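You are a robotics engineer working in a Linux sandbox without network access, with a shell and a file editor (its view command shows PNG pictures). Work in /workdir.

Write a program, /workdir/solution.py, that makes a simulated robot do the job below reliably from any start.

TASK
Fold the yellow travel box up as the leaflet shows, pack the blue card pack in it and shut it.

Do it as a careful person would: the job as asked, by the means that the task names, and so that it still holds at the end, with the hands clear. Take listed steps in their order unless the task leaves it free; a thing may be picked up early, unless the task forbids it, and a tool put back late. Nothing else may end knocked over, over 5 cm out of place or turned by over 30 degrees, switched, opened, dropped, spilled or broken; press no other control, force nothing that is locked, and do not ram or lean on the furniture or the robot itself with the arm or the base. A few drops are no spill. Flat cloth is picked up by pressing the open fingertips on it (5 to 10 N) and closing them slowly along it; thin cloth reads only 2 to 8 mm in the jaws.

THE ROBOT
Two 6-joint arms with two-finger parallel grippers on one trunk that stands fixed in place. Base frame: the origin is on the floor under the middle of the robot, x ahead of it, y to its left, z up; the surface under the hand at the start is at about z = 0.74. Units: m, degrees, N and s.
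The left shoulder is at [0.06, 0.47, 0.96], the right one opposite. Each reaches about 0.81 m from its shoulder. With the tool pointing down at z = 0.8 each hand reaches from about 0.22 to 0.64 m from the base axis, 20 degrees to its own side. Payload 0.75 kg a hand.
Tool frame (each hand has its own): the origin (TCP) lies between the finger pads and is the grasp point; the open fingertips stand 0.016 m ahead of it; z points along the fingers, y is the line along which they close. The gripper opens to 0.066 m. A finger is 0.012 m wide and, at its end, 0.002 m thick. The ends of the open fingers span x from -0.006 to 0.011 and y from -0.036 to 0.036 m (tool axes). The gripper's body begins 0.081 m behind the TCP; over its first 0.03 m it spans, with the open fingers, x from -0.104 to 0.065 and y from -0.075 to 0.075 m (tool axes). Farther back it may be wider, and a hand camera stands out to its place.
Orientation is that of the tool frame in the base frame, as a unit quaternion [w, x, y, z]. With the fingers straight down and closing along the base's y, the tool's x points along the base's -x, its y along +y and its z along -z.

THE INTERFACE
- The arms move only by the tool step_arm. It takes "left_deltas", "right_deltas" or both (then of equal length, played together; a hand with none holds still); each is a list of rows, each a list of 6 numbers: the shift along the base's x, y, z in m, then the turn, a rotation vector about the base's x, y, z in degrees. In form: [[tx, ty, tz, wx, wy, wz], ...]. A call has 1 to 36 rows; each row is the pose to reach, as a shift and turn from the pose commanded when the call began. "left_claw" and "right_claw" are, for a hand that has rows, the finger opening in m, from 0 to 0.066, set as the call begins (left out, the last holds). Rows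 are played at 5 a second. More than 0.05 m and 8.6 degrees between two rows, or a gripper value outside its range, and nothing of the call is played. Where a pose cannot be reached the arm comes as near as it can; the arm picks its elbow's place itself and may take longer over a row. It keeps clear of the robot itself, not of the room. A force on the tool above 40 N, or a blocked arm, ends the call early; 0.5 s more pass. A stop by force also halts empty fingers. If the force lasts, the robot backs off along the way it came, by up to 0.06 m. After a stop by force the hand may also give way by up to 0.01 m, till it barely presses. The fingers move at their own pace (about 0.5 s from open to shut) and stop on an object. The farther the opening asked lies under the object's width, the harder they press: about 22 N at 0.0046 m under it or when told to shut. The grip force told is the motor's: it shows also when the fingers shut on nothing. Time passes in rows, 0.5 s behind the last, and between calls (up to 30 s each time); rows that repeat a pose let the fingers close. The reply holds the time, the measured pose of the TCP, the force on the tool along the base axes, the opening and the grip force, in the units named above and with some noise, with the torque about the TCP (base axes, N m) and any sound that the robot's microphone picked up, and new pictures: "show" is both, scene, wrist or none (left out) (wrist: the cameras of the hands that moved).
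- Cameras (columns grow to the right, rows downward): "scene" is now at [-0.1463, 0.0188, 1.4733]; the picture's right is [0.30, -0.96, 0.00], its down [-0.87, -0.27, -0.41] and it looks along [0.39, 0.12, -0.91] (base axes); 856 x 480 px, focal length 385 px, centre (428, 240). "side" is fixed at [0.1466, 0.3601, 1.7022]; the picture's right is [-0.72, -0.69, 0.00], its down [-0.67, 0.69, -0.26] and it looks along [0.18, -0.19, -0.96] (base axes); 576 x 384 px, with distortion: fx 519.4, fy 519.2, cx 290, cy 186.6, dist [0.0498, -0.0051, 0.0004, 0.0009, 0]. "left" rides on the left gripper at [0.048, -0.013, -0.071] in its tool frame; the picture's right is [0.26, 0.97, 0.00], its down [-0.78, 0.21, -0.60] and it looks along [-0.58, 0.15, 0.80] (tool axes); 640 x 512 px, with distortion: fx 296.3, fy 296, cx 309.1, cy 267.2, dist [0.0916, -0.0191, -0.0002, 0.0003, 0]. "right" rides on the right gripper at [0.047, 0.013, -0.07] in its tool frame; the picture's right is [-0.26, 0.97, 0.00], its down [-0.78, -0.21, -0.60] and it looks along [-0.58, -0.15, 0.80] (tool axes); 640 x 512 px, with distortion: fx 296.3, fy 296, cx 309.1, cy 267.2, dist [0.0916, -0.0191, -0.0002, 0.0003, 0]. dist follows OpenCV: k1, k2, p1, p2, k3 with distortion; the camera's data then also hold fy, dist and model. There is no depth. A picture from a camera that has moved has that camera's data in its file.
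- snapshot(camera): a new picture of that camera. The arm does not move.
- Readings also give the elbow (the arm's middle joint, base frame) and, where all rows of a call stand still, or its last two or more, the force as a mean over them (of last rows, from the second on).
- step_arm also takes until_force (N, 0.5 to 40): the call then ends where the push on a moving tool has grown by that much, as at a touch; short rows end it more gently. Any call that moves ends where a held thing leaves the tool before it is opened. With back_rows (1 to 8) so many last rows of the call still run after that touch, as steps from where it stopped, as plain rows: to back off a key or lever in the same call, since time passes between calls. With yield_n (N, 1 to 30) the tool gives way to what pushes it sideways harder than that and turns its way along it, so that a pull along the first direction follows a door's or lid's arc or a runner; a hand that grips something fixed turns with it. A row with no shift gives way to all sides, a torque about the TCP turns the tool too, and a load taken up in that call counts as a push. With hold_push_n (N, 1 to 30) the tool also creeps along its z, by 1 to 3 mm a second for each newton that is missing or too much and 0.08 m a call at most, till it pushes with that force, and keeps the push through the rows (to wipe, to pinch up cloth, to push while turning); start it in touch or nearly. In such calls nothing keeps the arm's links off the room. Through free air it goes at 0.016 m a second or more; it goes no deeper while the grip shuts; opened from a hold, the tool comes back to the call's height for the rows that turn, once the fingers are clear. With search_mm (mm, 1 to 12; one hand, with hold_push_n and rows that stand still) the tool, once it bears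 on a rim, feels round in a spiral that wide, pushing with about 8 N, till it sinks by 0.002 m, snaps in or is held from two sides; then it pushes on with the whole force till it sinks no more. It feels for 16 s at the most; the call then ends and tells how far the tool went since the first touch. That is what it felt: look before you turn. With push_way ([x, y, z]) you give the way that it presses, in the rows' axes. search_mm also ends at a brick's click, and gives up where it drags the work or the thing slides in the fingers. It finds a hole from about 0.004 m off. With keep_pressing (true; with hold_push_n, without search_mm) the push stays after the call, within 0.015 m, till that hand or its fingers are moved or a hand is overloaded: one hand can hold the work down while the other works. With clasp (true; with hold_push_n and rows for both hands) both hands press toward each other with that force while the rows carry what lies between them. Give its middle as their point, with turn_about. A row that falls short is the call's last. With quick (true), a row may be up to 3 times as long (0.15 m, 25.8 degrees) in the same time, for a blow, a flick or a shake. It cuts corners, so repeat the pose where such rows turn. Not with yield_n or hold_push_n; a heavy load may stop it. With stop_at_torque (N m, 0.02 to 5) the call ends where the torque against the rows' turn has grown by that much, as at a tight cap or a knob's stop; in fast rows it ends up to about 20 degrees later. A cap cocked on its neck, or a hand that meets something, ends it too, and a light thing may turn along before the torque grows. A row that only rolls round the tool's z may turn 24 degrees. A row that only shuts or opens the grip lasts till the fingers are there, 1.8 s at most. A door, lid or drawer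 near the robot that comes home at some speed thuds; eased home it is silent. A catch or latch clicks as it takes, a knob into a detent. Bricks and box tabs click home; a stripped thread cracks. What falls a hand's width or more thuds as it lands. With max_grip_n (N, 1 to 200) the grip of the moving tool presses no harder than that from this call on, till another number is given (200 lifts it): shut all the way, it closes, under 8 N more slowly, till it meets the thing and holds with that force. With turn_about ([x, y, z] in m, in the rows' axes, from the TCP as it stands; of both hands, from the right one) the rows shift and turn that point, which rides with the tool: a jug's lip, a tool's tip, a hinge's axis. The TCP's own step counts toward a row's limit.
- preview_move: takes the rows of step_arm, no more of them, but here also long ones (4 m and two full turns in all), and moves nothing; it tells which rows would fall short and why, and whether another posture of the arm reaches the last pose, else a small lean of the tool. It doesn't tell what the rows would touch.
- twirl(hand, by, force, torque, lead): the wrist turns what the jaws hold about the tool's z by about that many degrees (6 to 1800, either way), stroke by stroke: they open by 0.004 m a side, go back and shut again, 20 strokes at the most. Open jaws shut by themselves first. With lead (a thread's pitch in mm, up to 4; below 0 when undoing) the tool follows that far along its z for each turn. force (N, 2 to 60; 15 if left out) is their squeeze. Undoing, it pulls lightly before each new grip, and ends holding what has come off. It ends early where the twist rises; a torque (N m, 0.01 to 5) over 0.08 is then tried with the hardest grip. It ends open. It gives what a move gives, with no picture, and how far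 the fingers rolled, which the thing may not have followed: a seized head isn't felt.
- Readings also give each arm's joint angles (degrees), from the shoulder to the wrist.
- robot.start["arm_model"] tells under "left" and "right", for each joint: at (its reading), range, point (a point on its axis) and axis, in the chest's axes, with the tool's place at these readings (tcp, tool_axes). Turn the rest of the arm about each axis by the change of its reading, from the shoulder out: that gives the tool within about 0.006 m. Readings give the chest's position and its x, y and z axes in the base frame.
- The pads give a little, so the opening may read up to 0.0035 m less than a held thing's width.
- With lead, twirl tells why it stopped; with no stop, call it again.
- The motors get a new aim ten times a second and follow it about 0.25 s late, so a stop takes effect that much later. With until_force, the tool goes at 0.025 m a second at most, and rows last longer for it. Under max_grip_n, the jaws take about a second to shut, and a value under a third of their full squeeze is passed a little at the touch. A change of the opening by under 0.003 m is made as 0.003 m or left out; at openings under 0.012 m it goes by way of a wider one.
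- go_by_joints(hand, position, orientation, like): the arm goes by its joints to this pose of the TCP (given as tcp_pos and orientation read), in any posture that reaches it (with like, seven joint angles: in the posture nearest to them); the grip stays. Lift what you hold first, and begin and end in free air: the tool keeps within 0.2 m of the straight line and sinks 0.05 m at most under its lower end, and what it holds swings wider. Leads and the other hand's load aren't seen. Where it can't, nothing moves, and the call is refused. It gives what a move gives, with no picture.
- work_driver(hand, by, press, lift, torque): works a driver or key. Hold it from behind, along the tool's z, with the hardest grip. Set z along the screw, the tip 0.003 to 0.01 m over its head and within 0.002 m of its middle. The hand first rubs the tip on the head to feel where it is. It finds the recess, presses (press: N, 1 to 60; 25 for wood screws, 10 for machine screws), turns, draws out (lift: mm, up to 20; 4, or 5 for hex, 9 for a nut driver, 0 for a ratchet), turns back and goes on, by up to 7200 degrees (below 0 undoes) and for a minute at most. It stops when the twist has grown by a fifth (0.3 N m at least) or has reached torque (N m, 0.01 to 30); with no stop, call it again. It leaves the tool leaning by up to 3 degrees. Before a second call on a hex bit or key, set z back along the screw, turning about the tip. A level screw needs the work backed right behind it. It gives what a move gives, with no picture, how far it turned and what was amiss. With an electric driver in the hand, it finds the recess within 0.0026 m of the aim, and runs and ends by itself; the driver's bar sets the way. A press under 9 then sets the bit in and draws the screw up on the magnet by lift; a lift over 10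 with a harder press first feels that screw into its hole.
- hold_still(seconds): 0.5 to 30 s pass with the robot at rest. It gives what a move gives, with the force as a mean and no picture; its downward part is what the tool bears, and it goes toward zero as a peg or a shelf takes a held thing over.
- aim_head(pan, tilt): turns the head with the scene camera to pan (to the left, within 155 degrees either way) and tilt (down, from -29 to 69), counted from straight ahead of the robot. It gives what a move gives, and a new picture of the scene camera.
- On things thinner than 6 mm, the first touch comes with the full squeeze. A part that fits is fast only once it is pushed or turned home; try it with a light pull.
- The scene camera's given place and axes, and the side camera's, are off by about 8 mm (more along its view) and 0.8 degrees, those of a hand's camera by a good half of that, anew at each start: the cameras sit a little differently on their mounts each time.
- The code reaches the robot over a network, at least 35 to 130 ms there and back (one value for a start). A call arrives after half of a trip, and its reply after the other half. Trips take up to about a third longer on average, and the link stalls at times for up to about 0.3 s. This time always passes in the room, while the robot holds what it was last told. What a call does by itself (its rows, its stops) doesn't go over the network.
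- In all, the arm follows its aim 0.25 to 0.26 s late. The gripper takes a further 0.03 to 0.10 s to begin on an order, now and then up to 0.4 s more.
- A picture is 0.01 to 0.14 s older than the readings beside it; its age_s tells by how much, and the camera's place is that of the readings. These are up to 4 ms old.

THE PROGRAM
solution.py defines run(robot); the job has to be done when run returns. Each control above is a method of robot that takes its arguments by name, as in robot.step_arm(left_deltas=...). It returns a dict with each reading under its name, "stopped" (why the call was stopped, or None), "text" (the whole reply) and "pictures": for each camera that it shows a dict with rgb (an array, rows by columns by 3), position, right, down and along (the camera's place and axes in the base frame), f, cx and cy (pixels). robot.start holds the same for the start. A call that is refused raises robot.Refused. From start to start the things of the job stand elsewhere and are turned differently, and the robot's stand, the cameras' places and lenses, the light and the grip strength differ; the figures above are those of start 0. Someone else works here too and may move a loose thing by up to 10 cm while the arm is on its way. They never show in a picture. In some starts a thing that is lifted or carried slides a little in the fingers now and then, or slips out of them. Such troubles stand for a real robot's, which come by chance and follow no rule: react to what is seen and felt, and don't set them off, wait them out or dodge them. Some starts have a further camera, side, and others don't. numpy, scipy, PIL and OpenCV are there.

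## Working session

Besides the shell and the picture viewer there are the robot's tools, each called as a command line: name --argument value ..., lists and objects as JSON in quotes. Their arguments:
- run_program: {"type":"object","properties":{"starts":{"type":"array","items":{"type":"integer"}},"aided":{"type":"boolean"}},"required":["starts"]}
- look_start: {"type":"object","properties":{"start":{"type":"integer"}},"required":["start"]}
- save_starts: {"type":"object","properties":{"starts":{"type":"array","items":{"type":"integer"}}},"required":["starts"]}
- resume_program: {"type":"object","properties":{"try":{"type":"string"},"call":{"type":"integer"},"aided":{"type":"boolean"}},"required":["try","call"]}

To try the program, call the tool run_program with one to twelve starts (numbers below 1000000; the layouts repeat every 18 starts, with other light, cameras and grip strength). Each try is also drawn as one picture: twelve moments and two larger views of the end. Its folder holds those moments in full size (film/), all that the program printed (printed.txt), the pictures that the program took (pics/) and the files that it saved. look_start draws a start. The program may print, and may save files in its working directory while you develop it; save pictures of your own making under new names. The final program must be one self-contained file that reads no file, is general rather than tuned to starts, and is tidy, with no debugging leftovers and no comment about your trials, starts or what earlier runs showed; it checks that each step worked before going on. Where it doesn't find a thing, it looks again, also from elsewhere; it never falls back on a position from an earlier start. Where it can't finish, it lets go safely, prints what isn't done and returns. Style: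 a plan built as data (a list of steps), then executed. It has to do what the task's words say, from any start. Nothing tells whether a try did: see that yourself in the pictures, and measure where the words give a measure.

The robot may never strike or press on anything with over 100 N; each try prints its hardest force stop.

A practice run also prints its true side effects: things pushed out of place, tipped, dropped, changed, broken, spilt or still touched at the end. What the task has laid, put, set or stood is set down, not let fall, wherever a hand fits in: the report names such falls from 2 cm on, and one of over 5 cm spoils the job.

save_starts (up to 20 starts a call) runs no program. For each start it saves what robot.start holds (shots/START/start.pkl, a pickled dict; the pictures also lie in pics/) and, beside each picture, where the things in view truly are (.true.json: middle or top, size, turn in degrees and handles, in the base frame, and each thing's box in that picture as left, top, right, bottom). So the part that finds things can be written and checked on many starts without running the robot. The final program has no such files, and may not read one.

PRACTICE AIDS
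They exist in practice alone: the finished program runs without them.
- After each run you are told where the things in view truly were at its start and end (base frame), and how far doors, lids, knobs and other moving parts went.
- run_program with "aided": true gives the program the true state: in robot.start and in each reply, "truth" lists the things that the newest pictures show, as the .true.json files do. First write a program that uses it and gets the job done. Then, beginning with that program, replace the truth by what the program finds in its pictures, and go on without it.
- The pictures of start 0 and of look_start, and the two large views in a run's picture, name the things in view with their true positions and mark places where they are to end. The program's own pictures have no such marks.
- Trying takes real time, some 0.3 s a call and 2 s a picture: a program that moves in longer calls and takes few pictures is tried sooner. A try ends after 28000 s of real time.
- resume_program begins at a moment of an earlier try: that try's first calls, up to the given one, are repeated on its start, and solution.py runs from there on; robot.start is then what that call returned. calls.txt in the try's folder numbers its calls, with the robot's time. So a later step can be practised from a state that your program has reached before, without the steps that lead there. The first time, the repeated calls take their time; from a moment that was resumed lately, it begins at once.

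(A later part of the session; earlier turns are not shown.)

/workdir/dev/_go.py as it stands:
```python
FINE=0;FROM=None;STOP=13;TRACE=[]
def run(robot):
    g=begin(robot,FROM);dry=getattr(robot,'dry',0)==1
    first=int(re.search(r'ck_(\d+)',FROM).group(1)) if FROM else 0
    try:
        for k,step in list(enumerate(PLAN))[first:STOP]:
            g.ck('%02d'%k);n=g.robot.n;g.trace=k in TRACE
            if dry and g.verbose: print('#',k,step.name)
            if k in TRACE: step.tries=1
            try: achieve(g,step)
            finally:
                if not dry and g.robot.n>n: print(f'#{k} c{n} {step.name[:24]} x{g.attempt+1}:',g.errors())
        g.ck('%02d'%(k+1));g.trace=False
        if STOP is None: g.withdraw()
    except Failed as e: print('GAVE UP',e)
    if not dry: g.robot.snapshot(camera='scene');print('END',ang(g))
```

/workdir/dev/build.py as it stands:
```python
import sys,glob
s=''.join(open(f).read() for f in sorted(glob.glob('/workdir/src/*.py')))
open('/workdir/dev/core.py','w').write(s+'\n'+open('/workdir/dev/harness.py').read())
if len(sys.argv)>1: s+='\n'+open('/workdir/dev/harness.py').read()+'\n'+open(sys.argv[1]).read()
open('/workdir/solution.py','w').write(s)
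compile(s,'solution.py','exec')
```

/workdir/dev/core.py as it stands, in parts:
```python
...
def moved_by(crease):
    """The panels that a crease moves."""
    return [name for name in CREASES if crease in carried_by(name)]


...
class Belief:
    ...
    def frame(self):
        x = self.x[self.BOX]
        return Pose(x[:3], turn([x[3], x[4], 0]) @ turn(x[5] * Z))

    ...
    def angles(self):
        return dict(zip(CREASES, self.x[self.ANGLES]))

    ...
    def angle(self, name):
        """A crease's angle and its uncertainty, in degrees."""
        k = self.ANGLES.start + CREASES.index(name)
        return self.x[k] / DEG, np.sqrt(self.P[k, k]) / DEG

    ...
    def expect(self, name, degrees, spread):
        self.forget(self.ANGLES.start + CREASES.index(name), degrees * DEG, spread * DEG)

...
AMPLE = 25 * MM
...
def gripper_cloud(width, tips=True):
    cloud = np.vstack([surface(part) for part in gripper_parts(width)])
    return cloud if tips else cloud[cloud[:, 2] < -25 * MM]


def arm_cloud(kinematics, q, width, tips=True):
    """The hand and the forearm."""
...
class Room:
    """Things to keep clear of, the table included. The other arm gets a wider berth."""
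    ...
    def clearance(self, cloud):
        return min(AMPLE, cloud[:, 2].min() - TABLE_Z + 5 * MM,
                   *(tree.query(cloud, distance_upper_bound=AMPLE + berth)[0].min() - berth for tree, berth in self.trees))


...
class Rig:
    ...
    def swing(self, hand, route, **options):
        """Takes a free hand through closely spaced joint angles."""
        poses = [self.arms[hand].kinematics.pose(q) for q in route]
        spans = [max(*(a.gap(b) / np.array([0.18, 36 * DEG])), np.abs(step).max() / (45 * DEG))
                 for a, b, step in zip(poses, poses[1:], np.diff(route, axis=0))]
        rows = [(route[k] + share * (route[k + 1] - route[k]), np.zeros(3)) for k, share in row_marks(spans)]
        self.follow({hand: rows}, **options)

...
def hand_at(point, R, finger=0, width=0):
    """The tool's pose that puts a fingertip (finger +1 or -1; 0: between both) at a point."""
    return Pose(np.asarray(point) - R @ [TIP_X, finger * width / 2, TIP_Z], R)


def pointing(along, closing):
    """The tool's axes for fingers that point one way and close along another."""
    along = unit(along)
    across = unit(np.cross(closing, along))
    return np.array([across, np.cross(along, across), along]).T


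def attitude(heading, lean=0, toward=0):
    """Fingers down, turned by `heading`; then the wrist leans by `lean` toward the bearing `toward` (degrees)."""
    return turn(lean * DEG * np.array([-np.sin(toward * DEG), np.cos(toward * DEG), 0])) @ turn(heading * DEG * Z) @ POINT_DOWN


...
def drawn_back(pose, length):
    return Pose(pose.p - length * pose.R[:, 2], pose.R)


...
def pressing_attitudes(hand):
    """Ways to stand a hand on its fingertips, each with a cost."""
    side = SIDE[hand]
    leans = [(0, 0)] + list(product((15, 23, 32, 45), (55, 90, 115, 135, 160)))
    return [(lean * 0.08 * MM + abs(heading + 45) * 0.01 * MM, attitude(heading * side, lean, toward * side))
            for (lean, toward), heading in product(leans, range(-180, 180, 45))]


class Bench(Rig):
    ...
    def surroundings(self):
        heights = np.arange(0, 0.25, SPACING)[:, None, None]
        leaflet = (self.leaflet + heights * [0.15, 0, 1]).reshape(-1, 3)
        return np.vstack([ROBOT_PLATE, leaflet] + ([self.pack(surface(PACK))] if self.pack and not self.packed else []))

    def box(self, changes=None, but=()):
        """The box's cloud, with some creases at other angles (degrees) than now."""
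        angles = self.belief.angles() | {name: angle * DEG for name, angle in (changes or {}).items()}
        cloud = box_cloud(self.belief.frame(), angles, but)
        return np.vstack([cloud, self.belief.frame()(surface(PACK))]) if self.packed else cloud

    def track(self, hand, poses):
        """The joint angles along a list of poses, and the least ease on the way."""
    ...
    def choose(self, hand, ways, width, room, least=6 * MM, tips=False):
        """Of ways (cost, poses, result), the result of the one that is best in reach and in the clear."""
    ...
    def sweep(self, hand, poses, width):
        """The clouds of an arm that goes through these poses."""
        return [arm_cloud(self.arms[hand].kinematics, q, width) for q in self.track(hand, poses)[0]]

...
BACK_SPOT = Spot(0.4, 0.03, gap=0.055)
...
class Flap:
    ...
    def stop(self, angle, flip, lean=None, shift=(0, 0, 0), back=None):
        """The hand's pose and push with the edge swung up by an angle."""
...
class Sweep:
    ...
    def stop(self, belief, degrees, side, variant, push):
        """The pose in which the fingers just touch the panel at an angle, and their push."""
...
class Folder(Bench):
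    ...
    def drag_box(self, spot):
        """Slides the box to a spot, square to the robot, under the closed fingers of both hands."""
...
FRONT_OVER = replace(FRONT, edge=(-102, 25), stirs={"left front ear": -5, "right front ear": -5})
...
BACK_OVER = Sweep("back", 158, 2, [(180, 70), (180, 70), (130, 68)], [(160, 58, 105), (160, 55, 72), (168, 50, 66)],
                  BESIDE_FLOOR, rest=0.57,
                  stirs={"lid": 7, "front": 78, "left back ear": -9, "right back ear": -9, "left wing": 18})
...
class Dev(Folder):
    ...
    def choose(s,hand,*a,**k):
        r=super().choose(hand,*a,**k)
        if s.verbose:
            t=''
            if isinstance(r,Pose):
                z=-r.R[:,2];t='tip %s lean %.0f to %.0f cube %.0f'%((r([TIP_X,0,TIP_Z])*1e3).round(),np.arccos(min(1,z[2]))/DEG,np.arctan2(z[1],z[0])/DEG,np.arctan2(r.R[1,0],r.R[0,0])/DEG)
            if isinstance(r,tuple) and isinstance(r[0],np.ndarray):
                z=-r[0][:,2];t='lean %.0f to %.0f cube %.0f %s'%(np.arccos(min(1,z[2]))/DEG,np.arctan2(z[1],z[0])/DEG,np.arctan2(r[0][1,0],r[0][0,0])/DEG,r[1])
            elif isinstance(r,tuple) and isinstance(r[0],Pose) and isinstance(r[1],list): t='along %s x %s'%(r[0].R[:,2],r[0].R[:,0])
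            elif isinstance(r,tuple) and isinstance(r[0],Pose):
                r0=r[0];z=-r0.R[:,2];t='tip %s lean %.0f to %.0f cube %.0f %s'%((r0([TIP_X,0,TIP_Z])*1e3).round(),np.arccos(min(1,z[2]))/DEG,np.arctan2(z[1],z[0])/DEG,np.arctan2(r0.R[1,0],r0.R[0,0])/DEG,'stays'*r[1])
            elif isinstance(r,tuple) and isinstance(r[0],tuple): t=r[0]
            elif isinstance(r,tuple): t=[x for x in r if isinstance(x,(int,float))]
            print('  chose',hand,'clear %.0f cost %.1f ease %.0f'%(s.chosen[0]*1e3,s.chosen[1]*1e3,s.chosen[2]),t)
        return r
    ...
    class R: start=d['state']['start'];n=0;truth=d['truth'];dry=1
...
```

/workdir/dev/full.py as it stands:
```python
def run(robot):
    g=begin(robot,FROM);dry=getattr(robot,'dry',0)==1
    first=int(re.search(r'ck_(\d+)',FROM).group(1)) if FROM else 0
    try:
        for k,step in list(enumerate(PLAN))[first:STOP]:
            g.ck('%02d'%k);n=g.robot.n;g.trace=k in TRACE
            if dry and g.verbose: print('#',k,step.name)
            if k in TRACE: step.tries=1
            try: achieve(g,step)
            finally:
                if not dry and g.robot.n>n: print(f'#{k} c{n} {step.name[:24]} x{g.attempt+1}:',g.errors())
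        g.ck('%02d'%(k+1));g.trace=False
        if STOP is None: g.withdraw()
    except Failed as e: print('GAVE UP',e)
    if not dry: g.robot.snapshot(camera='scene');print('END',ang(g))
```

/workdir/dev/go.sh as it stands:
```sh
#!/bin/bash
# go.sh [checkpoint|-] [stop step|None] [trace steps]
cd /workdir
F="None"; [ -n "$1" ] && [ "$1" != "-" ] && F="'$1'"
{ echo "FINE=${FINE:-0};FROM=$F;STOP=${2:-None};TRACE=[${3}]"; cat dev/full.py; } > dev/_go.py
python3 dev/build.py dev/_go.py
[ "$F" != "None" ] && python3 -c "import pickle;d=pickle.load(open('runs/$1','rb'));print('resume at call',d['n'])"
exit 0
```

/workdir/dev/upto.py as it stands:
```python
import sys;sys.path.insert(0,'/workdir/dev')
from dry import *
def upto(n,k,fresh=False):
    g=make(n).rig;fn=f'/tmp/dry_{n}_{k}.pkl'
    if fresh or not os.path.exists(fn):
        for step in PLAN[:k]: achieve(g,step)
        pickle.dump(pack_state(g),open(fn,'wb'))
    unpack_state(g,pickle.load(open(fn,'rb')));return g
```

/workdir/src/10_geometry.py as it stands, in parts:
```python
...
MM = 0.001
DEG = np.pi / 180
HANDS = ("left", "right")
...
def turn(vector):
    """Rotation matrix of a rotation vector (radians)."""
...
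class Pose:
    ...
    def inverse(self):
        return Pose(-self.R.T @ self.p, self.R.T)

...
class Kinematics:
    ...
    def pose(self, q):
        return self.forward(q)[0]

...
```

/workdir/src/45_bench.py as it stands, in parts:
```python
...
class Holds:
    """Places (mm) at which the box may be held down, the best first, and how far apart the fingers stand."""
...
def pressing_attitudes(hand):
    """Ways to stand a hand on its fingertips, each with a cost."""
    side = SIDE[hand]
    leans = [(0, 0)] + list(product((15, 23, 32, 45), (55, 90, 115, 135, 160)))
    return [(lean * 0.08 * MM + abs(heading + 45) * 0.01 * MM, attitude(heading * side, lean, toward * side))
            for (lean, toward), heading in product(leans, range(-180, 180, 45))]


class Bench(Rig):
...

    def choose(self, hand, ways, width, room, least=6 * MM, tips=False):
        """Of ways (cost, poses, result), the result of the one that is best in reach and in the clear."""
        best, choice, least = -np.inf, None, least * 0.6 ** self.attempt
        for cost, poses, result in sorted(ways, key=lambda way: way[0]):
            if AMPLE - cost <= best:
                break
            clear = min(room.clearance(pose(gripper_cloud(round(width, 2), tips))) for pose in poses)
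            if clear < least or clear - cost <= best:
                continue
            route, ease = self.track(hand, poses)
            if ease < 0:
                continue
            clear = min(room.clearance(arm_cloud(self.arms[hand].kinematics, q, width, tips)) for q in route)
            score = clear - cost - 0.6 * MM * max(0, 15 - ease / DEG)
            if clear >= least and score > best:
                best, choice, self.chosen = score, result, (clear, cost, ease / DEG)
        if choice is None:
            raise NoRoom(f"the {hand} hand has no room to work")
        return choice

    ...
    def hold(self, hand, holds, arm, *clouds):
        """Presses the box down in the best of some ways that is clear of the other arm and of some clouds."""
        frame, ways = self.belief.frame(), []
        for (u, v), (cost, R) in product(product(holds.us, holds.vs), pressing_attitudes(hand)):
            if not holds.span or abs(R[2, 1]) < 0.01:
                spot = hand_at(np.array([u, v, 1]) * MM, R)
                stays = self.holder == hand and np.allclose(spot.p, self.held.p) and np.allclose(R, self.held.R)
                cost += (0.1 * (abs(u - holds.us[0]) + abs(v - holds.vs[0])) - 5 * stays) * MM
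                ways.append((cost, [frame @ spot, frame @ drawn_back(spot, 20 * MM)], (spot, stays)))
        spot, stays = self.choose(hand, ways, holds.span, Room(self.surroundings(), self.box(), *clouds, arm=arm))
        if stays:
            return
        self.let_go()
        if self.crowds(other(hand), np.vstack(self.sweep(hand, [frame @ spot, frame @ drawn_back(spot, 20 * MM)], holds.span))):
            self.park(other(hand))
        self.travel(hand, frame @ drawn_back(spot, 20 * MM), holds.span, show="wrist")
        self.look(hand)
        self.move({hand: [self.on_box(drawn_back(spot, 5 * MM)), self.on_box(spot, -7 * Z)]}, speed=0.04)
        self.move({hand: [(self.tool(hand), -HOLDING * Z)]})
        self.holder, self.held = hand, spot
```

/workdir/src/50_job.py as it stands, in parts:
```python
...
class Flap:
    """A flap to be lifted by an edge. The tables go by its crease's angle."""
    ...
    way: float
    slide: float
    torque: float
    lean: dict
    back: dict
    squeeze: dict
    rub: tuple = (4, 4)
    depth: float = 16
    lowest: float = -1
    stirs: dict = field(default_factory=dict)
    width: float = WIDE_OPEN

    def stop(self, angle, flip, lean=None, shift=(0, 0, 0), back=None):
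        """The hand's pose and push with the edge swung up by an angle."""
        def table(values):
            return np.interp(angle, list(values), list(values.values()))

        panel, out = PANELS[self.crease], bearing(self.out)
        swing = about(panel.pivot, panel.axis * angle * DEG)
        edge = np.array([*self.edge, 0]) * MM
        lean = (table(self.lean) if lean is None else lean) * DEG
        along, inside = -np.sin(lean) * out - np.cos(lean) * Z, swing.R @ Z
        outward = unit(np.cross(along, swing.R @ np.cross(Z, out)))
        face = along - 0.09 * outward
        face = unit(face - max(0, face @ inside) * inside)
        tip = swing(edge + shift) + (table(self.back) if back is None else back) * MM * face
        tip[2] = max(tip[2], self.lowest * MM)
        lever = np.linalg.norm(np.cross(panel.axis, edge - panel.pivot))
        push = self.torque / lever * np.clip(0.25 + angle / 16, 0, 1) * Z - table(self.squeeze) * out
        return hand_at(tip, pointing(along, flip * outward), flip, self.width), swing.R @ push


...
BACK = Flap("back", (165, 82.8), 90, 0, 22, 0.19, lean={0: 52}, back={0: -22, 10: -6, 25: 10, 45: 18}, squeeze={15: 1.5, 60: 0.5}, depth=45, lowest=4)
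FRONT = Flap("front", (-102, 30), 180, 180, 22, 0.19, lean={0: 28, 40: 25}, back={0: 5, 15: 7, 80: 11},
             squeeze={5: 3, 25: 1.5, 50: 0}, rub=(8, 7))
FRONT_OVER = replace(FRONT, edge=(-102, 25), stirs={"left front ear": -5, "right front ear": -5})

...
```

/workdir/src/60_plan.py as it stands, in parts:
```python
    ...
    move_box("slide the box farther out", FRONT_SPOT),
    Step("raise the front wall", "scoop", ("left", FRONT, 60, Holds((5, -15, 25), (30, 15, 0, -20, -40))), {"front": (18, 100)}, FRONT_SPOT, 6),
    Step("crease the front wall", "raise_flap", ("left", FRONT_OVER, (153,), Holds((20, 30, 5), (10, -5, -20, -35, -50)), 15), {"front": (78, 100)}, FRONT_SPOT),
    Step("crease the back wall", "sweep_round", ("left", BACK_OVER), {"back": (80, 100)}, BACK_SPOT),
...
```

```bash
cd /workdir; dev/go.sh - 12; (V=1 timeout 560 python3 -u dev/dry.py dev/_go.py 0 > /tmp/d0.txt 2>&1 &); V=1 timeout 560 python3 -u dev/dry.py dev/_go.py 2 > /tmp/d2.txt 2>&1; sleep 5; cut -c1-150 /tmp/d0.txt /tmp/d2.txt
```

```text
== layout 0
# 0 find the blank, the pack and the leaflet
  chose left clear 25 cost 0.0 ease 41 tip [294. 274. 891.] lean 10 to 100 cube 160
  chose right clear 25 cost 1.0 ease 20 tip [294. 124. 891.] lean 20 to -100 cube -162
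# 1 slide the pack out of the way
# 2 square the blank up
  chose left clear 25 cost 0.5 ease 18 tip [  0. 150.   1.] lean 0 to -180 cube 180
  chose right clear 25 cost 5.8 ease 17 tip [140. -95.   1.] lean 23 to -90 cube -137
# 3 match the hands to their cameras
# 4 tip a wing up as a handle
  chose left clear 15 cost 0.0 ease 27 [1]
  chose right clear 24 cost 6.0 ease 15 tip [170. -25.   1.] lean 32 to -115 cube 138 
# 5 raise the back wall
  chose left clear 18 cost 4.0 ease 30 [-1]
  chose left clear 17 cost 0.0 ease 26 [1]
  chose right clear 6 cost 8.6 ease 23 tip [-40. -20.   1.] lean 15 to -55 cube 1 
   WARN call 42 plate right 10
   WARN call 43 plate right 10
# 6 slide the box out
   WARN call 51 plate right 10
  chose left clear 15 cost 3.0 ease 16 tip [  0. 150.   1.] lean 32 to 90 cube 90
  chose right clear 24 cost 0.5 ease 34 tip [   0. -150.    1.] lean 0 to -180 cube 180
# 7 raise the back wall clear of the leaflet
  chose left clear 25 cost 6.6 ease 28 (0, 6, 24)
  chose right clear 23 cost 7.9 ease 13 tip [ -12. -150.    1.] lean 32 to -90 cube 90 
# 8 slide the box farther out
  chose left clear 25 cost 3.5 ease 17 tip [  0. 150.   1.] lean 32 to 90 cube -140
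  chose right clear 22 cost 4.4 ease 14 tip [   0. -150.    1.] lean 32 to -90 cube 40
# 9 raise the front wall
  chose left clear 25 cost 4.0 ease 27 [-1]
  chose right clear 7 cost 13.1 ease 21 tip [-15. -40.   1.] lean 45 to -90 cube -90 
# 10 crease the front wall
  chose left clear 25 cost 4.0 ease 27 [-1]
Trying to crease the front wall: the right hand has no room to work.
   FAILED  ['run', 'achieve', 'recover']
   calls 90 robot time 250 cpu 45
== layout 2
# 0 find the blank, the pack and the leaflet
  chose left clear 25 cost 0.0 ease 47 tip [409. 289. 891.] lean 10 to 100 cube 160
  chose right clear 25 cost 2.0 ease 21 tip [409.  89. 891.] lean 30 to -100 cube -163
# 1 slide the pack out of the way
# 2 square the blank up
  chose left clear 25 cost 0.0 ease 14 tip [  0. 150.   1.] lean 0 to -180 cube 135
  chose right clear 15 cost 4.1 ease 6 tip [   0. -150.    1.] lean 45 to -160 cube 173
# 3 match the hands to their cameras
# 4 tip a wing up as a handle
  chose left clear 25 cost 0.0 ease 18 [1]
  chose right clear 25 cost 7.6 ease 13 tip [170. -50.   1.] lean 32 to -135 cube -135 
# 5 raise the back wall
  chose left clear 18 cost 4.0 ease 21 [-1]
  chose right clear 8 cost 4.1 ease 17 tip [0. 0. 1.] lean 45 to -160 cube -84 
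   WARN call 41 plate right 8
   WARN call 42 plate right 10
   WARN call 43 plate right 10
# 6 slide the box out
   WARN call 51 plate right 10
  chose left clear 23 cost 2.6 ease 4 tip [  0. 150.   1.] lean 32 to 160 cube 131
  chose right clear 25 cost 1.6 ease 23 tip [   0. -150.    1.] lean 15 to -90 cube -90
# 7 raise the back wall clear of the leaflet
# 8 slide the box farther out
# 9 raise the front wall
  chose left clear 25 cost 4.0 ease 27 [-1]
  chose right clear 13 cost 12.0 ease 19 tip [  5. -40.   1.] lean 45 to -90 cube -0 
# 10 crease the front wall
  chose left clear 25 cost 4.0 ease 27 [-1]
  chose right clear 8 cost 11.5 ease 20 tip [ 30. -50.   1.] lean 45 to -90 cube 145 
# 11 crease the back wall
  chose left clear 25 cost 0.0 ease 17 (0, 0, 0)
  chose right clear 19 cost 8.1 ease 27 tip [ -12. -150.    1.] lean 45 to -90 cube -90 
   calls 95 robot time 275 cpu 49
```

```bash
cd /workdir; cat > /tmp/a.py <<'E'
import sys;sys.path.insert(0,'/workdir/dev')
from upto import *
for n in (0,2):
  g=upto(n,10,True)
  print(n,g.belief.frame().p,{k:round(v/DEG) for k,v in g.belief.angles().items() if abs(v)>.05})
  for hand in HANDS:
   for v in (25,40,-25,-40):
    flap=replace(FRONT_OVER,edge=(-102,v));frame=g.belief.frame()
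    for flip in (1,-1):
        poses=[frame@flap.stop(a,flip)[0] for a in np.linspace(20,153,6)]
        route,ease=g.track(hand,poses)
        room=Room(g.surroundings(),g.box(but=moved_by('front')))
        print(hand,v,flip,'ease %.0f'%(ease/DEG),'clear %.0f'%(1e3*min(room.clearance(arm_cloud(g.arms[hand].kinematics,q,flap.width,False)) for q in route)),'x',poses[0].R[:,0].round(1),(route[0]/DEG).round(),(route[-1]/DEG).round())
E
timeout 560 python3 /tmp/a.py
```

```text
   WARN call 42 plate right 10
   WARN call 43 plate right 10
   WARN call 51 plate right 10
0 [0.4  0.03 0.74] {'front': 31, 'back': 67, 'left wing': 18}
left 25 1 ease -57 clear 25 x [-0. -1.  0.] [  67.   37.   96.  -38.   42. -175.] [  56.   42.   82.  -29.   46. -175.]
left 25 -1 ease 27 clear 25 x [ 0.  1. -0.] [ 67.  38.  94. -37.  43.   3.] [ 57.  43.  80. -29.  47. -15.]
left 40 1 ease -57 clear 25 x [-0. -1.  0.] [  66.   35.  100.  -39.   40. -175.] [  55.   40.   86.  -30.   43. -175.]
left 40 -1 ease 29 clear 25 x [ 0.  1. -0.] [ 66.  36.  98. -38.  41.   4.] [ 56.  41.  84. -30.  45. -15.]
left -25 1 ease -57 clear 25 x [-0. -1.  0.] [  69.   44.   82.  -33.   49. -175.] [  59.   50.   67.  -27.   53. -175.]
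left -25 -1 ease 19 clear 25 x [ 0.  1. -0.] [ 69.  45.  80. -33.  50.  -1.] [ 60.  51.  64. -27.  55. -17.]
left -40 1 ease -57 clear 25 x [-0. -1.  0.] [ 70.  46.  77. -32.  51. 175.] [ 60.  52.  61. -26.  56. 163.]
left -40 -1 ease 16 clear 25 x [ 0.  1. -0.] [ 70.  48.  75. -32.  53.  -2.] [ 61.  54.  58. -26.  58. -18.]
right 25 1 ease 3 clear 25 x [-0. -1.  0.] [ 71.  56.  57. -29.  61.  -6.] [ 63.  67.  32. -23.  71. -21.]
right 25 -1 ease 0 clear 25 x [ 0.  1. -0.] [ 71.  55.  60. -29.  59. 175.] [ 62.  64.  38. -24.  67. 160.]
right 40 1 ease -57 clear 25 x [-0. -1.  0.] [ 72.  60.  50. -28.  65.  -7.] [ 63.  70.   2. -22.  93. -30.]
right 40 -1 ease -57 clear 25 x [ 0.  1. -0.] [ 72.  58.  54. -28.  63. 174.] [ 63.  70.  24. -23.  74. 157.]
right -25 1 ease 17 clear 25 x [-0. -1.  0.] [ 70.  47.  76. -32.  52.  -1.] [ 60.  53.  60. -26.  57. -17.]
right -25 -1 ease -57 clear 25 x [ 0.  1. -0.] [ 69.  46.  79. -33.  51. 175.] [ 60.  51.  63. -26.  55. 163.]
right -40 1 ease 20 clear 25 x [-0. -1.  0.] [ 69.  44.  81. -33.  50.  -0.] [ 59.  50.  66. -27.  54. -17.]
right -40 -1 ease -57 clear 25 x [ 0.  1. -0.] [  69.   43.   83.  -34.   48. -175.] [  59.   49.   68.  -27.   53. -175.]
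   WARN call 41 plate right 8
   WARN call 42 plate right 10
   WARN call 43 plate right 10
   WARN call 51 plate right 10
2 [0.4  0.03 0.74] {'front': 31, 'back': 56, 'left wing': 18}
left 25 1 ease -57 clear 25 x [-0. -1.  0.] [  67.   37.   96.  -38.   42. -175.] [  56.   42.   82.  -30.   46. -175.]
left 25 -1 ease 27 clear 25 x [ 0.  1. -0.] [ 67.  38.  94. -37.  43.   3.] [ 57.  43.  80. -29.  47. -15.]
left 40 1 ease -57 clear 25 x [-0. -1.  0.] [  66.   35.  100.  -39.   40. -175.] [  55.   40.   86.  -30.   43. -175.]
left 40 -1 ease 29 clear 25 x [ 0.  1. -0.] [ 66.  36.  98. -38.  41.   4.] [ 56.  41.  84. -30.  45. -15.]
left -25 1 ease -57 clear 25 x [-0. -1.  0.] [  69.   44.   82.  -33.   49. -175.] [  59.   50.   67.  -27.   53. -175.]
left -25 -1 ease 19 clear 25 x [ 0.  1. -0.] [ 69.  45.  80. -33.  50.  -1.] [ 60.  51.  64. -27.  55. -17.]
left -40 1 ease -57 clear 25 x [-0. -1.  0.] [ 70.  46.  77. -32.  51. 175.] [ 60.  52.  61. -26.  56. 163.]
left -40 -1 ease 16 clear 25 x [ 0.  1. -0.] [ 70.  48.  75. -32.  53.  -2.] [ 61.  54.  58. -26.  58. -18.]
right 25 1 ease 3 clear 25 x [-0. -1.  0.] [ 71.  56.  57. -29.  61.  -6.] [ 63.  67.  32. -24.  70. -21.]
right 25 -1 ease 0 clear 25 x [ 0.  1. -0.] [ 71.  55.  60. -29.  59. 175.] [ 62.  64.  38. -24.  67. 160.]
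right 40 1 ease -57 clear 25 x [-0. -1.  0.] [ 72.  60.  50. -28.  65.  -7.] [ 63.  70.   2. -22.  93. -30.]
right 40 -1 ease -57 clear 25 x [ 0.  1. -0.] [ 72.  58.  54. -28.  63. 174.] [ 63.  70.  24. -23.  74. 157.]
right -25 1 ease 17 clear 25 x [-0. -1.  0.] [ 70.  47.  76. -32.  52.  -1.] [ 60.  53.  60. -26.  57. -17.]
right -25 -1 ease -57 clear 25 x [ 0.  1. -0.] [ 69.  46.  79. -33.  51. 175.] [ 60.  51.  63. -26.  55. 163.]
right -40 1 ease 20 clear 25 x [-0. -1.  0.] [ 69.  44.  81. -33.  50.  -0.] [ 59.  50.  66. -27.  54. -17.]
right -40 -1 ease -57 clear 25 x [ 0.  1. -0.] [  69.   43.   83.  -34.   48. -175.] [  59.   49.   68.  -27.   53. -175.]
```

```bash
cd /workdir; cat > /tmp/e.py <<'E'
import sys;sys.path.insert(0,'/workdir/dev');from sub import *
f='src/50_job.py'
sub(f,"    lowest: float = -1\n","    lowest: float = -1\n    aside: float = 0\n")
sub(f,"return hand_at(tip, pointing(along, flip * outward), flip, self.width), swing.R @ push","return hand_at(tip, pointing(along - np.tan(self.aside * DEG) * Y, flip * outward), flip, self.width), swing.R @ push")
sub(f,"rub=(8, 7))","rub=(6, 5))")
sub(f,"FRONT_OVER = replace(FRONT, edge=(-102, 25), ","FRONT_OVER = replace(FRONT, edge=(-102, 28), aside=20, ")
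f='src/60_plan.py'
sub(f,"(30, 15, 0, -20, -40)))","(30, 15, 0, -20, -35, -50, -65)))")
sub(f,"(10, -5, -20, -35, -50)), 15)","(10, -5, -20, -35, -50, -65)), 15)")
E
python3 /tmp/e.py; dev/go.sh - 12; (V=1 timeout 560 python3 -u dev/dry.py dev/_go.py 0 5 > /tmp/d0.txt 2>&1 &); V=1 timeout 560 python3 -u dev/dry.py dev/_go.py 2 7 > /tmp/d2.txt 2>&1; sleep 15; for f in /tmp/d0.txt /tmp/d2.txt; do awk '/^== /{p=0;print} /^# 9/{p=1} p' $f | cut -c1-150; done
```

```text
== layout 0
# 9 raise the front wall
  chose left clear 25 cost 4.0 ease 27 [-1]
  chose right clear 10 cost 12.5 ease 23 tip [  5. -50.   1.] lean 45 to -90 cube 145 
# 10 crease the front wall
  chose left clear 25 cost 4.0 ease 4 [-1]
  chose right clear 15 cost 10.1 ease 23 tip [ 20. -65.   1.] lean 15 to -135 cube 91 
# 11 crease the back wall
  chose left clear 25 cost 1.6 ease 23 tip [  0. 150.   1.] lean 15 to 90 cube 180
  chose right clear 25 cost 1.6 ease 27 tip [   0. -150.    1.] lean 15 to -55 cube -179
Trying to crease the back wall: the left hand has no room to work.
   FAILED  ['run', 'achieve', 'recover']
   calls 109 robot time 301 cpu 52
== layout 5
# 9 raise the front wall
  chose left clear 25 cost 4.0 ease 27 [-1]
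  chose right clear 10 cost 12.5 ease 23 tip [  5. -50.   1.] lean 45 to -90 cube 145 
# 10 crease the front wall
  chose left clear 25 cost 4.0 ease 4 [-1]
  chose right clear 15 cost 10.1 ease 23 tip [ 20. -65.   1.] lean 15 to -135 cube 91 
# 11 crease the back wall
  chose left clear 25 cost 2.3 ease 19 tip [  0. 150.   1.] lean 23 to 90 cube 180
  chose right clear 25 cost 1.6 ease 25 tip [   0. -150.    1.] lean 15 to -90 cube -180
  chose left clear 25 cost 4.8 ease 29 (0, 0, 24)
  chose right clear 19 cost 8.1 ease 26 tip [ -12. -150.    1.] lean 45 to -90 cube -90 
   calls 118 robot time 337 cpu 53
== layout 2
# 9 raise the front wall
  chose left clear 25 cost 4.0 ease 27 [-1]
  chose right clear 19 cost 13.5 ease 24 tip [  5. -65.   1.] lean 45 to -90 cube -90 
# 10 crease the front wall
  chose left clear 25 cost 4.0 ease 4 [-1]
  chose right clear 20 cost 9.6 ease 20 tip [ 20. -65.   1.] lean 15 to -90 cube 136 
# 11 crease the back wall
  chose left clear 25 cost 0.0 ease 17 (0, 0, 0)
  chose right clear 19 cost 8.1 ease 27 tip [ -12. -150.    1.] lean 45 to -90 cube -90 
   calls 95 robot time 272 cpu 54
== layout 7
# 9 raise the front wall
  chose left clear 25 cost 4.0 ease 27 [-1]
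  chose right clear 10 cost 12.5 ease 23 tip [  5. -50.   1.] lean 45 to -90 cube 145 
# 10 crease the front wall
  chose left clear 25 cost 4.0 ease 4 [-1]
  chose right clear 15 cost 10.1 ease 23 tip [ 20. -65.   1.] lean 15 to -135 cube 91 
# 11 crease the back wall
  chose left clear 18 cost 6.6 ease 25 (0, 6, 24)
  chose right clear 19 cost 8.1 ease 27 tip [ -12. -150.    1.] lean 45 to -90 cube -90 
   calls 112 robot time 325 cpu 51
```

```bash
cd /workdir; cat > /tmp/e.py <<'E'
import sys;sys.path.insert(0,'/workdir/dev');from sub import *
f='src/50_job.py'
sub(f,"pointing(along - np.tan(self.aside * DEG) * Y, flip * outward)","pointing(along, flip * turn(self.aside * DEG * along) @ outward)")
E
python3 /tmp/e.py; dev/go.sh - 12; cat > /tmp/a.py <<'E'
import sys;sys.path.insert(0,'/workdir/dev')
from upto import *
for n in (0,):
  g=upto(n,10);hand='left'
  for aside in (0,-20,-30,-40,20,30):
    flap=replace(FRONT_OVER,aside=aside);frame=g.belief.frame()
    for flip in (1,-1):
        A=np.linspace(20,153,6);poses=[frame@flap.stop(a,flip)[0] for a in A]
        route,ease=g.track(hand,poses)
        if ease<0: continue
        room=Room(g.surroundings(),g.box(but=moved_by('front')))
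        out=[];R2=Room(g.surroundings(),g.box(),*[g.box({'front':a}) for a in A],arm=g.sweep(hand,poses,flap.width))
        for v in (10,-5,-20,-35,-50):
            ways=[]
            for u,(c,R) in product((20,30,8),pressing_attitudes('right')):
                s=hand_at(np.array([u,v,1])*MM,R);ways.append((c*.2,[frame@s,frame@drawn_back(s,.02)],s))
            try: g.choose('right',ways,0,R2,1*MM);out.append(round(g.chosen[0]*1e3))
            except Failed: out.append(0)
        print(aside,flip,'ease %.0f'%(ease/DEG),'clear %.0f'%(1e3*min(room.clearance(arm_cloud(g.arms[hand].kinematics,q,flap.width,False)) for q in route)),'x',poses[0].R[:,0].round(1),out)
E
timeout 560 python3 /tmp/a.py
```

```text
0 -1 ease 27 clear 25 x [ 0.  1. -0.] [0, 1, 1, 1, 3]
-20 1 ease 1 clear 25 x [ 0.3 -0.9  0.2] [0, 1, 2, 4, 8]
-20 -1 ease 29 clear 25 x [-0.3  0.9 -0.2] [0, 1, 1, 2, 4]
-30 1 ease 12 clear 25 x [ 0.4 -0.9  0.2] [0, 1, 2, 8, 8]
-30 -1 ease 30 clear 25 x [-0.4  0.9 -0.2] [0, 1, 2, 4, 4]
-40 1 ease 23 clear 12 x [ 0.6 -0.8  0.3] [0, 1, 3, 8, 11]
-40 -1 ease 30 clear 25 x [-0.6  0.8 -0.3] [2, 2, 2, 5, 8]
20 1 ease 12 clear 25 x [-0.3 -0.9 -0.2] [0, 0, 1, 1, 4]
20 -1 ease 26 clear 25 x [0.3 0.9 0.2] [0, 0, 1, 2, 2]
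30 1 ease 22 clear 25 x [-0.4 -0.9 -0.2] [0, 0, 0, 2, 3]
30 -1 ease 25 clear 24 x [0.4 0.9 0.2] [0, 0, 0, 2, 4]
```

```bash
cd /workdir; cat > /tmp/a.py <<'E'
import sys;sys.path.insert(0,'/workdir/dev')
from upto import *
for n in (0,):
  g=upto(n,10);hand='left'
  for aside,flip,L,W in ((0,-1,38,.066),(0,-1,48,.066),(-20,-1,40,.066),(-30,1,40,.066),(0,-1,40,.04),(-30,1,40,.04),(0,-1,25,.04)):
        flap=replace(FRONT_OVER,aside=aside,lean={0:28,40:25,70:25,153:L},width=W);frame=g.belief.frame()
        A=np.linspace(20,153,6);poses=[frame@flap.stop(a,flip)[0] for a in A]
        route,ease=g.track(hand,poses)
        if ease<0: print('no');continue
        room=Room(g.surroundings(),g.box(but=moved_by('front')))
        out=[];R2=Room(g.surroundings(),g.box(),*[g.box({'front':a}) for a in A],arm=g.sweep(hand,poses,flap.width))
        for v in (-5,-20,-35,-50):
            ways=[]
            for u,(c,R) in product((20,30,8),pressing_attitudes('right')):
                s=hand_at(np.array([u,v,1])*MM,R);ways.append((c*.2,[frame@s,frame@drawn_back(s,.02)],s))
            try: s=g.choose('right',ways,0,R2,1*MM);out.append(round(g.chosen[0]*1e3))
            except Failed: out.append(0)
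        c=s(gripper_cloud(0,False));c=frame(c);d=[t.query(c)[0] for t,b in R2.trees]
        print(aside,flip,L,W,'ease %.0f'%(ease/DEG),'clear %.0f'%(1e3*min(room.clearance(arm_cloud(g.arms[hand].kinematics,q,flap.width,False)) for q in route)),out,[(round(x.min()*1e3),(frame.inverse()(c[x.argmin()])*1e3).round()) for x in d],round(c[:,2].min()*1e3-740))
E
timeout 560 python3 /tmp/a.py
```

```text
0 -1 38 0.066 ease 29 clear 25 [1, 2, 2, 4] [(4, array([  66., -142.,   31.])), (12, array([-18., -84., 131.]))] 8
0 -1 48 0.066 ease 28 clear 25 [1, 2, 3, 4] [(4, array([-24., -85.,  37.])), (15, array([-30., -84., 131.]))] 8
-20 -1 40 0.066 ease 30 clear 25 [1, 2, 2, 4] [(4, array([-24., -85.,  37.])), (13, array([-30., -75., 123.]))] 8
-30 1 40 0.066 ease 22 clear 25 [1, 2, 6, 8] [(8, array([ 82., -71.,  82.])), (18, array([-18., -38., 110.]))] 23
0 -1 40 0.04 ease 29 clear 22 [1, 2, 2, 4] [(4, array([  66., -142.,   31.])), (19, array([-33., -86., 112.]))] 8
-30 1 40 0.04 ease 24 clear 14 [1, 2, 6, 8] [(8, array([ 82., -71.,  82.])), (20, array([-18., -38., 110.]))] 23
0 -1 25 0.04 ease 28 clear 22 [1, 1, 1, 3] [(3, array([-24., -89.,  37.])), (12, array([-18., -81., 120.]))] 8
```

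```bash
cd /workdir; cat > /tmp/e.py <<'E'
import sys;sys.path.insert(0,'/workdir/dev');from sub import *
f='src/50_job.py'
sub(f,"pointing(along, flip * turn(self.aside * DEG * along) @ outward)","pointing(along, flip * outward)")
sub(f,"    aside: float = 0\n","")
sub(f,"edge=(-102, 28), aside=20, ","edge=(-102, 66), ")
sub(f,'Flap("front", (-102, 30)','Flap("front", (-102, 50)')
f='src/60_plan.py'
sub(f,"Holds((5, -15, 25), (30, 15, 0, -20, -35, -50, -65))","Holds((5, -15, 25), (30, 15, 0, -15, -30, -45))")
sub(f,"(10, -5, -20, -35, -50, -65)), 15)","(15, 0, -15, -30, -45)), 15)")
f='src/45_bench.py'
sub(f,"cost += (0.1 * (abs(u - holds.us[0]) + abs(v - holds.vs[0])) - 5 * stays) * MM","cost += (0.1 * abs(u - holds.us[0]) + 0.2 * abs(v - holds.vs[0]) - 5 * stays) * MM")
E
python3 /tmp/e.py; dev/go.sh - 12; (V=1 timeout 560 python3 -u dev/dry.py dev/_go.py 0  > /tmp/d0.txt 2>&1 &); V=1 timeout 560 python3 -u dev/dry.py dev/_go.py 2  > /tmp/d2.txt 2>&1; sleep 8; for f in /tmp/d0.txt /tmp/d2.txt; do awk '/^== /{p=0;print} /^# 9/{p=1} p' $f | cut -c1-150; done
```

```text
== layout 0
# 9 raise the front wall
  chose left clear 25 cost 4.0 ease 29 [-1]
  chose right clear 9 cost 18.1 ease 21 tip [-15. -30.   1.] lean 45 to -90 cube -90 
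# 10 crease the front wall
  chose left clear 25 cost 4.0 ease 28 [-1]
Trying to crease the front wall: the right hand has no room to work.
   FAILED  ['run', 'achieve', 'recover']
   calls 90 robot time 250 cpu 45
== layout 2
# 9 raise the front wall
  chose left clear 25 cost 4.0 ease 29 [-1]
  chose right clear 16 cost 18.9 ease 23 tip [  5. -45.   1.] lean 32 to -90 cube 90 
# 10 crease the front wall
  chose left clear 25 cost 4.0 ease 28 [-1]
  chose right clear 9 cost 16.5 ease 20 tip [ 30. -45.   1.] lean 32 to -90 cube 140 
# 11 crease the back wall
  chose left clear 25 cost 0.0 ease 17 (0, 0, 0)
  chose right clear 17 cost 8.1 ease 26 tip [ -12. -130.    1.] lean 45 to -90 cube -90 
   calls 95 robot time 271 cpu 49
```

```bash
cd /workdir; cat > /tmp/a.py <<'E'
import sys;sys.path.insert(0,'/workdir/dev')
from upto import *
g=upto(0,10);hand='left';frame=g.belief.frame()
C=gripper_cloud(0,False)
for back in (56,67):
  g.belief.expect('back',back,1)
  for ev,L in ((66,25),(66,42),(40,42)):
        flap=replace(FRONT_OVER,edge=(-102,ev),lean={0:28,40:25,70:25,153:L})
        A=np.linspace(20,153,6);poses=[frame@flap.stop(a,-1)[0] for a in A]
        R2=Room(g.surroundings(),g.box(),*[g.box({'front':a}) for a in A],arm=g.sweep(hand,poses,flap.width))
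        for v in (-15,-30,-45,-60):
            res=[]
            for u,hd,lean,tw in product((5,15,25,35),range(-180,180,22),(15,25,35,45),(-70,-90,-110)):
                s=frame@hand_at(np.array([u,v,1])*MM,attitude(hd,lean,tw));res.append((R2.clearance(s(C[::2])),u,hd,lean,tw,s))
            res.sort(key=lambda r:-r[0])
            for r in res[:60]:
                if g.track('right',[r[-1]])[1]>5*DEG: break
            c=r[-1](C);d=[t.query(c)[0] for t,b in R2.trees]
            print(back,ev,L,'v',v,'clear %.0f'%(r[0]*1e3),r[1:5],[(round(x.min()*1e3),(frame.inverse()(c[x.argmin()])*1e3).round().tolist()) for x in d])
E
timeout 560 python3 /tmp/a.py
```

```text
56 66 25 v -15 clear 7 (25, -48, 35, -90) [(5, [95.0, -111.0, 66.0]), (16, [3.0, -24.0, 124.0])]
56 66 25 v -30 clear 10 (25, -48, 35, -90) [(9, [-31.0, -120.0, 43.0]), (17, [3.0, -39.0, 124.0])]
56 66 25 v -45 clear 16 (25, -136, 45, -90) [(5, [70.0, -138.0, 30.0]), (28, [-12.0, -57.0, 110.0])]
56 66 25 v -60 clear 19 (25, -26, 35, -90) [(13, [105.0, -132.0, 83.0]), (38, [-20.0, -70.0, 104.0])]
56 66 42 v -15 clear 10 (15, -70, 25, -90) [(11, [96.0, -55.0, 77.0]), (17, [-31.0, -55.0, 127.0])]
56 66 42 v -30 clear 16 (35, -70, 25, -110) [(12, [103.0, -70.0, 89.0]), (25, [-27.0, -25.0, 110.0])]
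56 66 42 v -45 clear 20 (35, -48, 25, -110) [(12, [-46.0, -109.0, 55.0]), (27, [-28.0, -48.0, 107.0])]
56 66 42 v -60 clear 24 (35, -48, 25, -110) [(15, [-46.0, -124.0, 55.0]), (32, [-14.0, -51.0, 114.0])]
56 40 42 v -15 clear 10 (15, -48, 35, -90) [(4, [-34.0, -112.0, 38.0]), (17, [-46.0, -52.0, 104.0])]
56 40 42 v -30 clear 15 (25, -48, 35, -90) [(9, [-31.0, -120.0, 43.0]), (23, [-36.0, -67.0, 104.0])]
56 40 42 v -45 clear 16 (35, -48, 25, -110) [(12, [-46.0, -109.0, 55.0]), (23, [-42.0, -59.0, 100.0])]
56 40 42 v -60 clear 19 (25, -26, 35, -90) [(13, [105.0, -132.0, 83.0]), (28, [-20.0, -79.0, 117.0])]
67 66 25 v -15 clear 6 (25, -92, 35, -110) [(4, [82.0, -94.0, 67.0]), (13, [-23.0, -18.0, 117.0])]
67 66 25 v -30 clear 7 (25, -114, 35, -110) [(6, [-49.0, -144.0, 33.0]), (16, [2.0, -31.0, 125.0])]
67 66 25 v -45 clear 13 (35, -180, 45, -110) [(4, [-73.0, -115.0, 42.0]), (18, [-23.0, -56.0, 118.0])]
67 66 25 v -60 clear 17 (35, -26, 35, -110) [(12, [-47.0, -96.0, 55.0]), (25, [21.0, -59.0, 140.0])]
67 66 42 v -15 clear 8 (35, -180, 35, -110) [(2, [82.0, -84.0, 65.0]), (15, [-23.0, -13.0, 130.0])]
67 66 42 v -30 clear 8 (35, 172, 35, -110) [(5, [78.0, -105.0, 59.0]), (19, [-65.0, -56.0, 96.0])]
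67 66 42 v -45 clear 14 (25, -48, 25, -110) [(11, [88.0, -57.0, 101.0]), (21, [-38.0, -48.0, 107.0])]
67 66 42 v -60 clear 17 (35, -26, 35, -110) [(12, [-47.0, -96.0, 55.0]), (39, [-32.0, -72.0, 106.0])]
67 40 42 v -15 clear 5 (15, -48, 35, -90) [(2, [92.0, -43.0, 87.0]), (17, [-46.0, -52.0, 104.0])]
67 40 42 v -30 clear 6 (15, -136, 45, -90) [(3, [71.0, -131.0, 31.0]), (13, [-22.0, -63.0, 132.0])]
67 40 42 v -45 clear 13 (25, -26, 45, -90) [(10, [-27.0, -147.0, 21.0]), (33, [-20.0, -84.0, 112.0])]
67 40 42 v -60 clear 17 (35, -26, 35, -110) [(12, [-47.0, -96.0, 55.0]), (24, [-32.0, -72.0, 106.0])]
```

```bash
cd /workdir; cat > /tmp/e.py <<'E'
import sys;sys.path.insert(0,'/workdir/dev');from sub import *
f='src/50_job.py'
sub(f,"edge=(-102, 66), ","edge=(-102, 62), lean={0: 28, 40: 25, 70: 25, 153: 42},\n                     ")
f='src/60_plan.py'
sub(f,"Holds((5, -15, 25), (30, 15, 0, -15, -30, -45))","Holds((5, -15, 25), (15, 0, -15, -30, -45, -60))")
sub(f,"Holds((20, 30, 5), (15, 0, -15, -30, -45)), 15)","Holds((20, 33, 10), (0, -15, -30, -45, -60)), 15)")
f='src/45_bench.py'
sub(f,"product(leans, range(-180, 180, 45))]","product(leans, range(-180, 180, 30))]")
sub(f,"product((15, 23, 32, 45), (55, 90, 115, 135, 160))","product((15, 24, 34, 45), (55, 90, 110, 135, 160))")
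E
python3 /tmp/e.py; dev/go.sh - 12; (V=1 timeout 560 python3 -u dev/dry.py dev/_go.py 0  > /tmp/d0.txt 2>&1 &); V=1 timeout 560 python3 -u dev/dry.py dev/_go.py 2  > /tmp/d2.txt 2>&1; sleep 8; for f in /tmp/d0.txt /tmp/d2.txt; do awk '/^== /{p=0;print} /^# 4/{p=1} p' $f | cut -c1-150; done
```

```text
== layout 0
# 4 tip a wing up as a handle
  chose left clear 15 cost 0.0 ease 27 [1]
  chose right clear 25 cost 8.5 ease 15 tip [170. -25.   1.] lean 34 to -110 cube -55 
# 5 raise the back wall
  chose left clear 18 cost 4.0 ease 30 [-1]
  chose left clear 17 cost 0.0 ease 26 [1]
  chose right clear 6 cost 10.6 ease 23 tip [-40. -20.   1.] lean 15 to -55 cube 1 
   WARN call 42 plate right 10
   WARN call 43 plate right 10
# 6 slide the box out
   WARN call 51 plate right 10
  chose left clear 15 cost 3.2 ease 18 tip [  0. 150.   1.] lean 34 to 90 cube 90
  chose right clear 24 cost 0.5 ease 34 tip [   0. -150.    1.] lean 0 to -180 cube 180
# 7 raise the back wall clear of the leaflet
  chose left clear 25 cost 6.6 ease 28 (0, 6, 24)
  chose right clear 25 cost 12.1 ease 15 tip [ -12. -150.    1.] lean 34 to -90 cube 90 
# 8 slide the box farther out
  chose left clear 25 cost 2.9 ease 18 tip [  0. 150.   1.] lean 34 to 90 cube 154
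  chose right clear 25 cost 2.9 ease 16 tip [   0. -150.    1.] lean 34 to -90 cube -154
# 9 raise the front wall
  chose left clear 25 cost 4.0 ease 29 [-1]
  chose right clear 15 cost 18.3 ease 20 tip [  5. -60.   1.] lean 24 to -90 cube -0 
# 10 crease the front wall
  chose left clear 25 cost 4.0 ease 29 [-1]
  chose right clear 13 cost 15.5 ease 23 tip [ 20. -60.   1.] lean 34 to -90 cube 154 
# 11 crease the back wall
  chose left clear 25 cost 1.6 ease 23 tip [  0. 150.   1.] lean 15 to 90 cube 180
  chose right clear 25 cost 1.3 ease 20 tip [   0. -150.    1.] lean 15 to -110 cube -120
Trying to crease the back wall: the left hand has no room to work.
   FAILED  ['run', 'achieve', 'recover']
   calls 109 robot time 291 cpu 59
== layout 2
# 4 tip a wing up as a handle
  chose left clear 25 cost 0.0 ease 18 [1]
  chose right clear 25 cost 9.9 ease 13 tip [150. -25.   1.] lean 34 to -135 cube -153 
# 5 raise the back wall
  chose left clear 18 cost 4.0 ease 21 [-1]
  chose right clear 8 cost 4.1 ease 17 tip [0. 0. 1.] lean 45 to -160 cube -84 
   WARN call 41 plate right 8
   WARN call 42 plate right 10
   WARN call 43 plate right 10
# 6 slide the box out
   WARN call 51 plate right 10
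  chose left clear 23 cost 2.9 ease 5 tip [  0. 150.   1.] lean 34 to 160 cube 148
  chose right clear 25 cost 1.6 ease 23 tip [   0. -150.    1.] lean 15 to -90 cube -90
# 7 raise the back wall clear of the leaflet
# 8 slide the box farther out
# 9 raise the front wall
  chose left clear 25 cost 4.0 ease 29 [-1]
  chose right clear 21 cost 19.1 ease 22 tip [  5. -60.   1.] lean 34 to -90 cube 90 
# 10 crease the front wall
  chose left clear 25 cost 4.0 ease 29 [-1]
  chose right clear 13 cost 12.3 ease 21 tip [ 20. -45.   1.] lean 24 to -90 cube -0 
# 11 crease the back wall
  chose left clear 25 cost 0.0 ease 17 (0, 0, 0)
  chose right clear 17 cost 8.1 ease 26 tip [ -12. -130.    1.] lean 45 to -90 cube -90 
   calls 95 robot time 274 cpu 63
```

```bash
cd /workdir; cat > /tmp/e.py <<'E'
import sys;sys.path.insert(0,'/workdir/dev');from sub import *
f='src/45_bench.py'
sub(f,"def choose(self, hand, ways, width, room, least=6 * MM, tips=False):","def choose(self, hand, ways, width, room, least=6 * MM, tips=False, ample=AMPLE):")
sub(f,"if AMPLE - cost <= best:","if ample - cost <= best:")
sub(f,"clear = min(room.clearance(pose(gripper_cloud(round(width, 2), tips))) for pose in poses)","clear = min(ample, *(room.clearance(pose(gripper_cloud(round(width, 2), tips))) for pose in poses))")
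sub(f,"clear = min(room.clearance(arm_cloud(self.arms[hand].kinematics, q, width, tips)) for q in route)","clear = min(ample, *(room.clearance(arm_cloud(self.arms[hand].kinematics, q, width, tips)) for q in route))")
sub(f,"Room(self.surroundings(), self.box(), *clouds, arm=arm))\n        if stays","Room(self.surroundings(), self.box(), *clouds, arm=arm), ample=12 * MM)\n        if stays")
E
python3 /tmp/e.py; dev/go.sh - 12; cat > /tmp/a.py <<'E'
import sys;sys.path.insert(0,'/workdir/dev')
from upto import *
g=upto(0,11,True);hand='left'
g.drag_box(BACK_SPOT);frame=g.belief.frame();print(frame.p,g.belief.angle('back'));L=g.leaflet;print(L[:,0].min(),L[:,1].min(),L[:,1].max(),L[L[:,0].argmin()])
sw=BACK_OVER;now=g.belief.angle('back')[0];S=cKDTree(g.surroundings());Bx=cKDTree(g.box(but=moved_by('back')))
for variant in product((0,-20,20),(0,6),(0,24,36)):
    A=np.linspace(now-4.6,158,6);poses=[sw.stop(g.belief,a,1,variant,0)[0] for a in A];route,ease=g.track(hand,poses)
    out=[]
    for q in route:
        c=arm_cloud(g.arms[hand].kinematics,q,0,True);out.append('%d/%d/%d'%(S.query(c)[0].min()*1e3,Bx.query(c)[0].min()*1e3,c[:,2].min()*1e3-735))
    print(variant,'ease %.0f'%(ease/DEG),*out)
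E
timeout 560 python3 /tmp/a.py
```

```text
   WARN call 42 plate right 10
   WARN call 43 plate right 10
   WARN call 51 plate right 10
[0.38 0.03 0.74] (np.float64(67.25999999999999), np.float64(1.0000000016414032))
0.5440000000000006 0.032000000000000695 0.5280000000000011 [0.54 0.13 0.74]
(0, 0, 0) ease 21 0/158/88 11/155/112 51/113/105 75/76/85 88/48/58 88/39/30
(0, 0, 24) ease 28 1/117/79 26/117/106 70/101/102 103/74/82 87/44/57 79/29/30
(0, 0, 36) ease 20 3/99/75 33/102/106 77/86/105 96/75/85 70/41/57 60/20/30
(0, 6, 0) ease 20 0/151/77 11/150/101 49/112/93 73/76/73 86/48/46 86/40/18
(0, 6, 24) ease 27 1/110/67 27/107/93 70/90/90 102/73/70 86/44/45 79/27/18
(0, 6, 36) ease 25 3/92/61 34/94/94 78/74/93 93/66/73 66/39/46 56/18/18
(-20, 0, 0) ease 21 0/158/86 11/155/108 51/113/100 75/76/82 87/49/57 87/37/31
(-20, 0, 24) ease 29 1/120/73 24/118/104 70/100/105 106/77/85 91/44/58 85/25/31
(-20, 0, 36) ease 20 3/107/65 30/102/95 75/88/98 103/70/82 72/40/56 66/18/33
(-20, 6, 0) ease 19 0/152/75 10/146/96 48/113/88 72/76/69 84/49/45 83/38/19
(-20, 6, 24) ease 28 1/112/59 22/109/90 68/89/91 105/70/73 90/43/46 85/25/19
(-20, 6, 36) ease 25 5/101/51 30/92/80 74/76/83 100/60/69 71/39/42 65/17/18
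(20, 0, 0) ease 1 0/161/90 16/154/111 53/114/103 78/76/84 90/47/58 89/37/32
(20, 0, 24) ease 26 1/116/79 35/121/109 79/107/105 107/74/87 85/41/60 79/22/31
(20, 0, 36) ease 20 1/100/74 41/100/105 86/95/104 96/70/85 70/37/60 59/15/32
(20, 6, 0) ease 6 1/157/80 14/152/99 50/113/91 74/76/72 86/47/46 85/37/20
(20, 6, 24) ease 27 1/110/67 34/113/97 79/99/94 106/68/76 85/39/48 79/21/19
(20, 6, 36) ease 25 1/94/63 40/90/93 85/85/92 92/63/74 65/33/48 57/13/21
```

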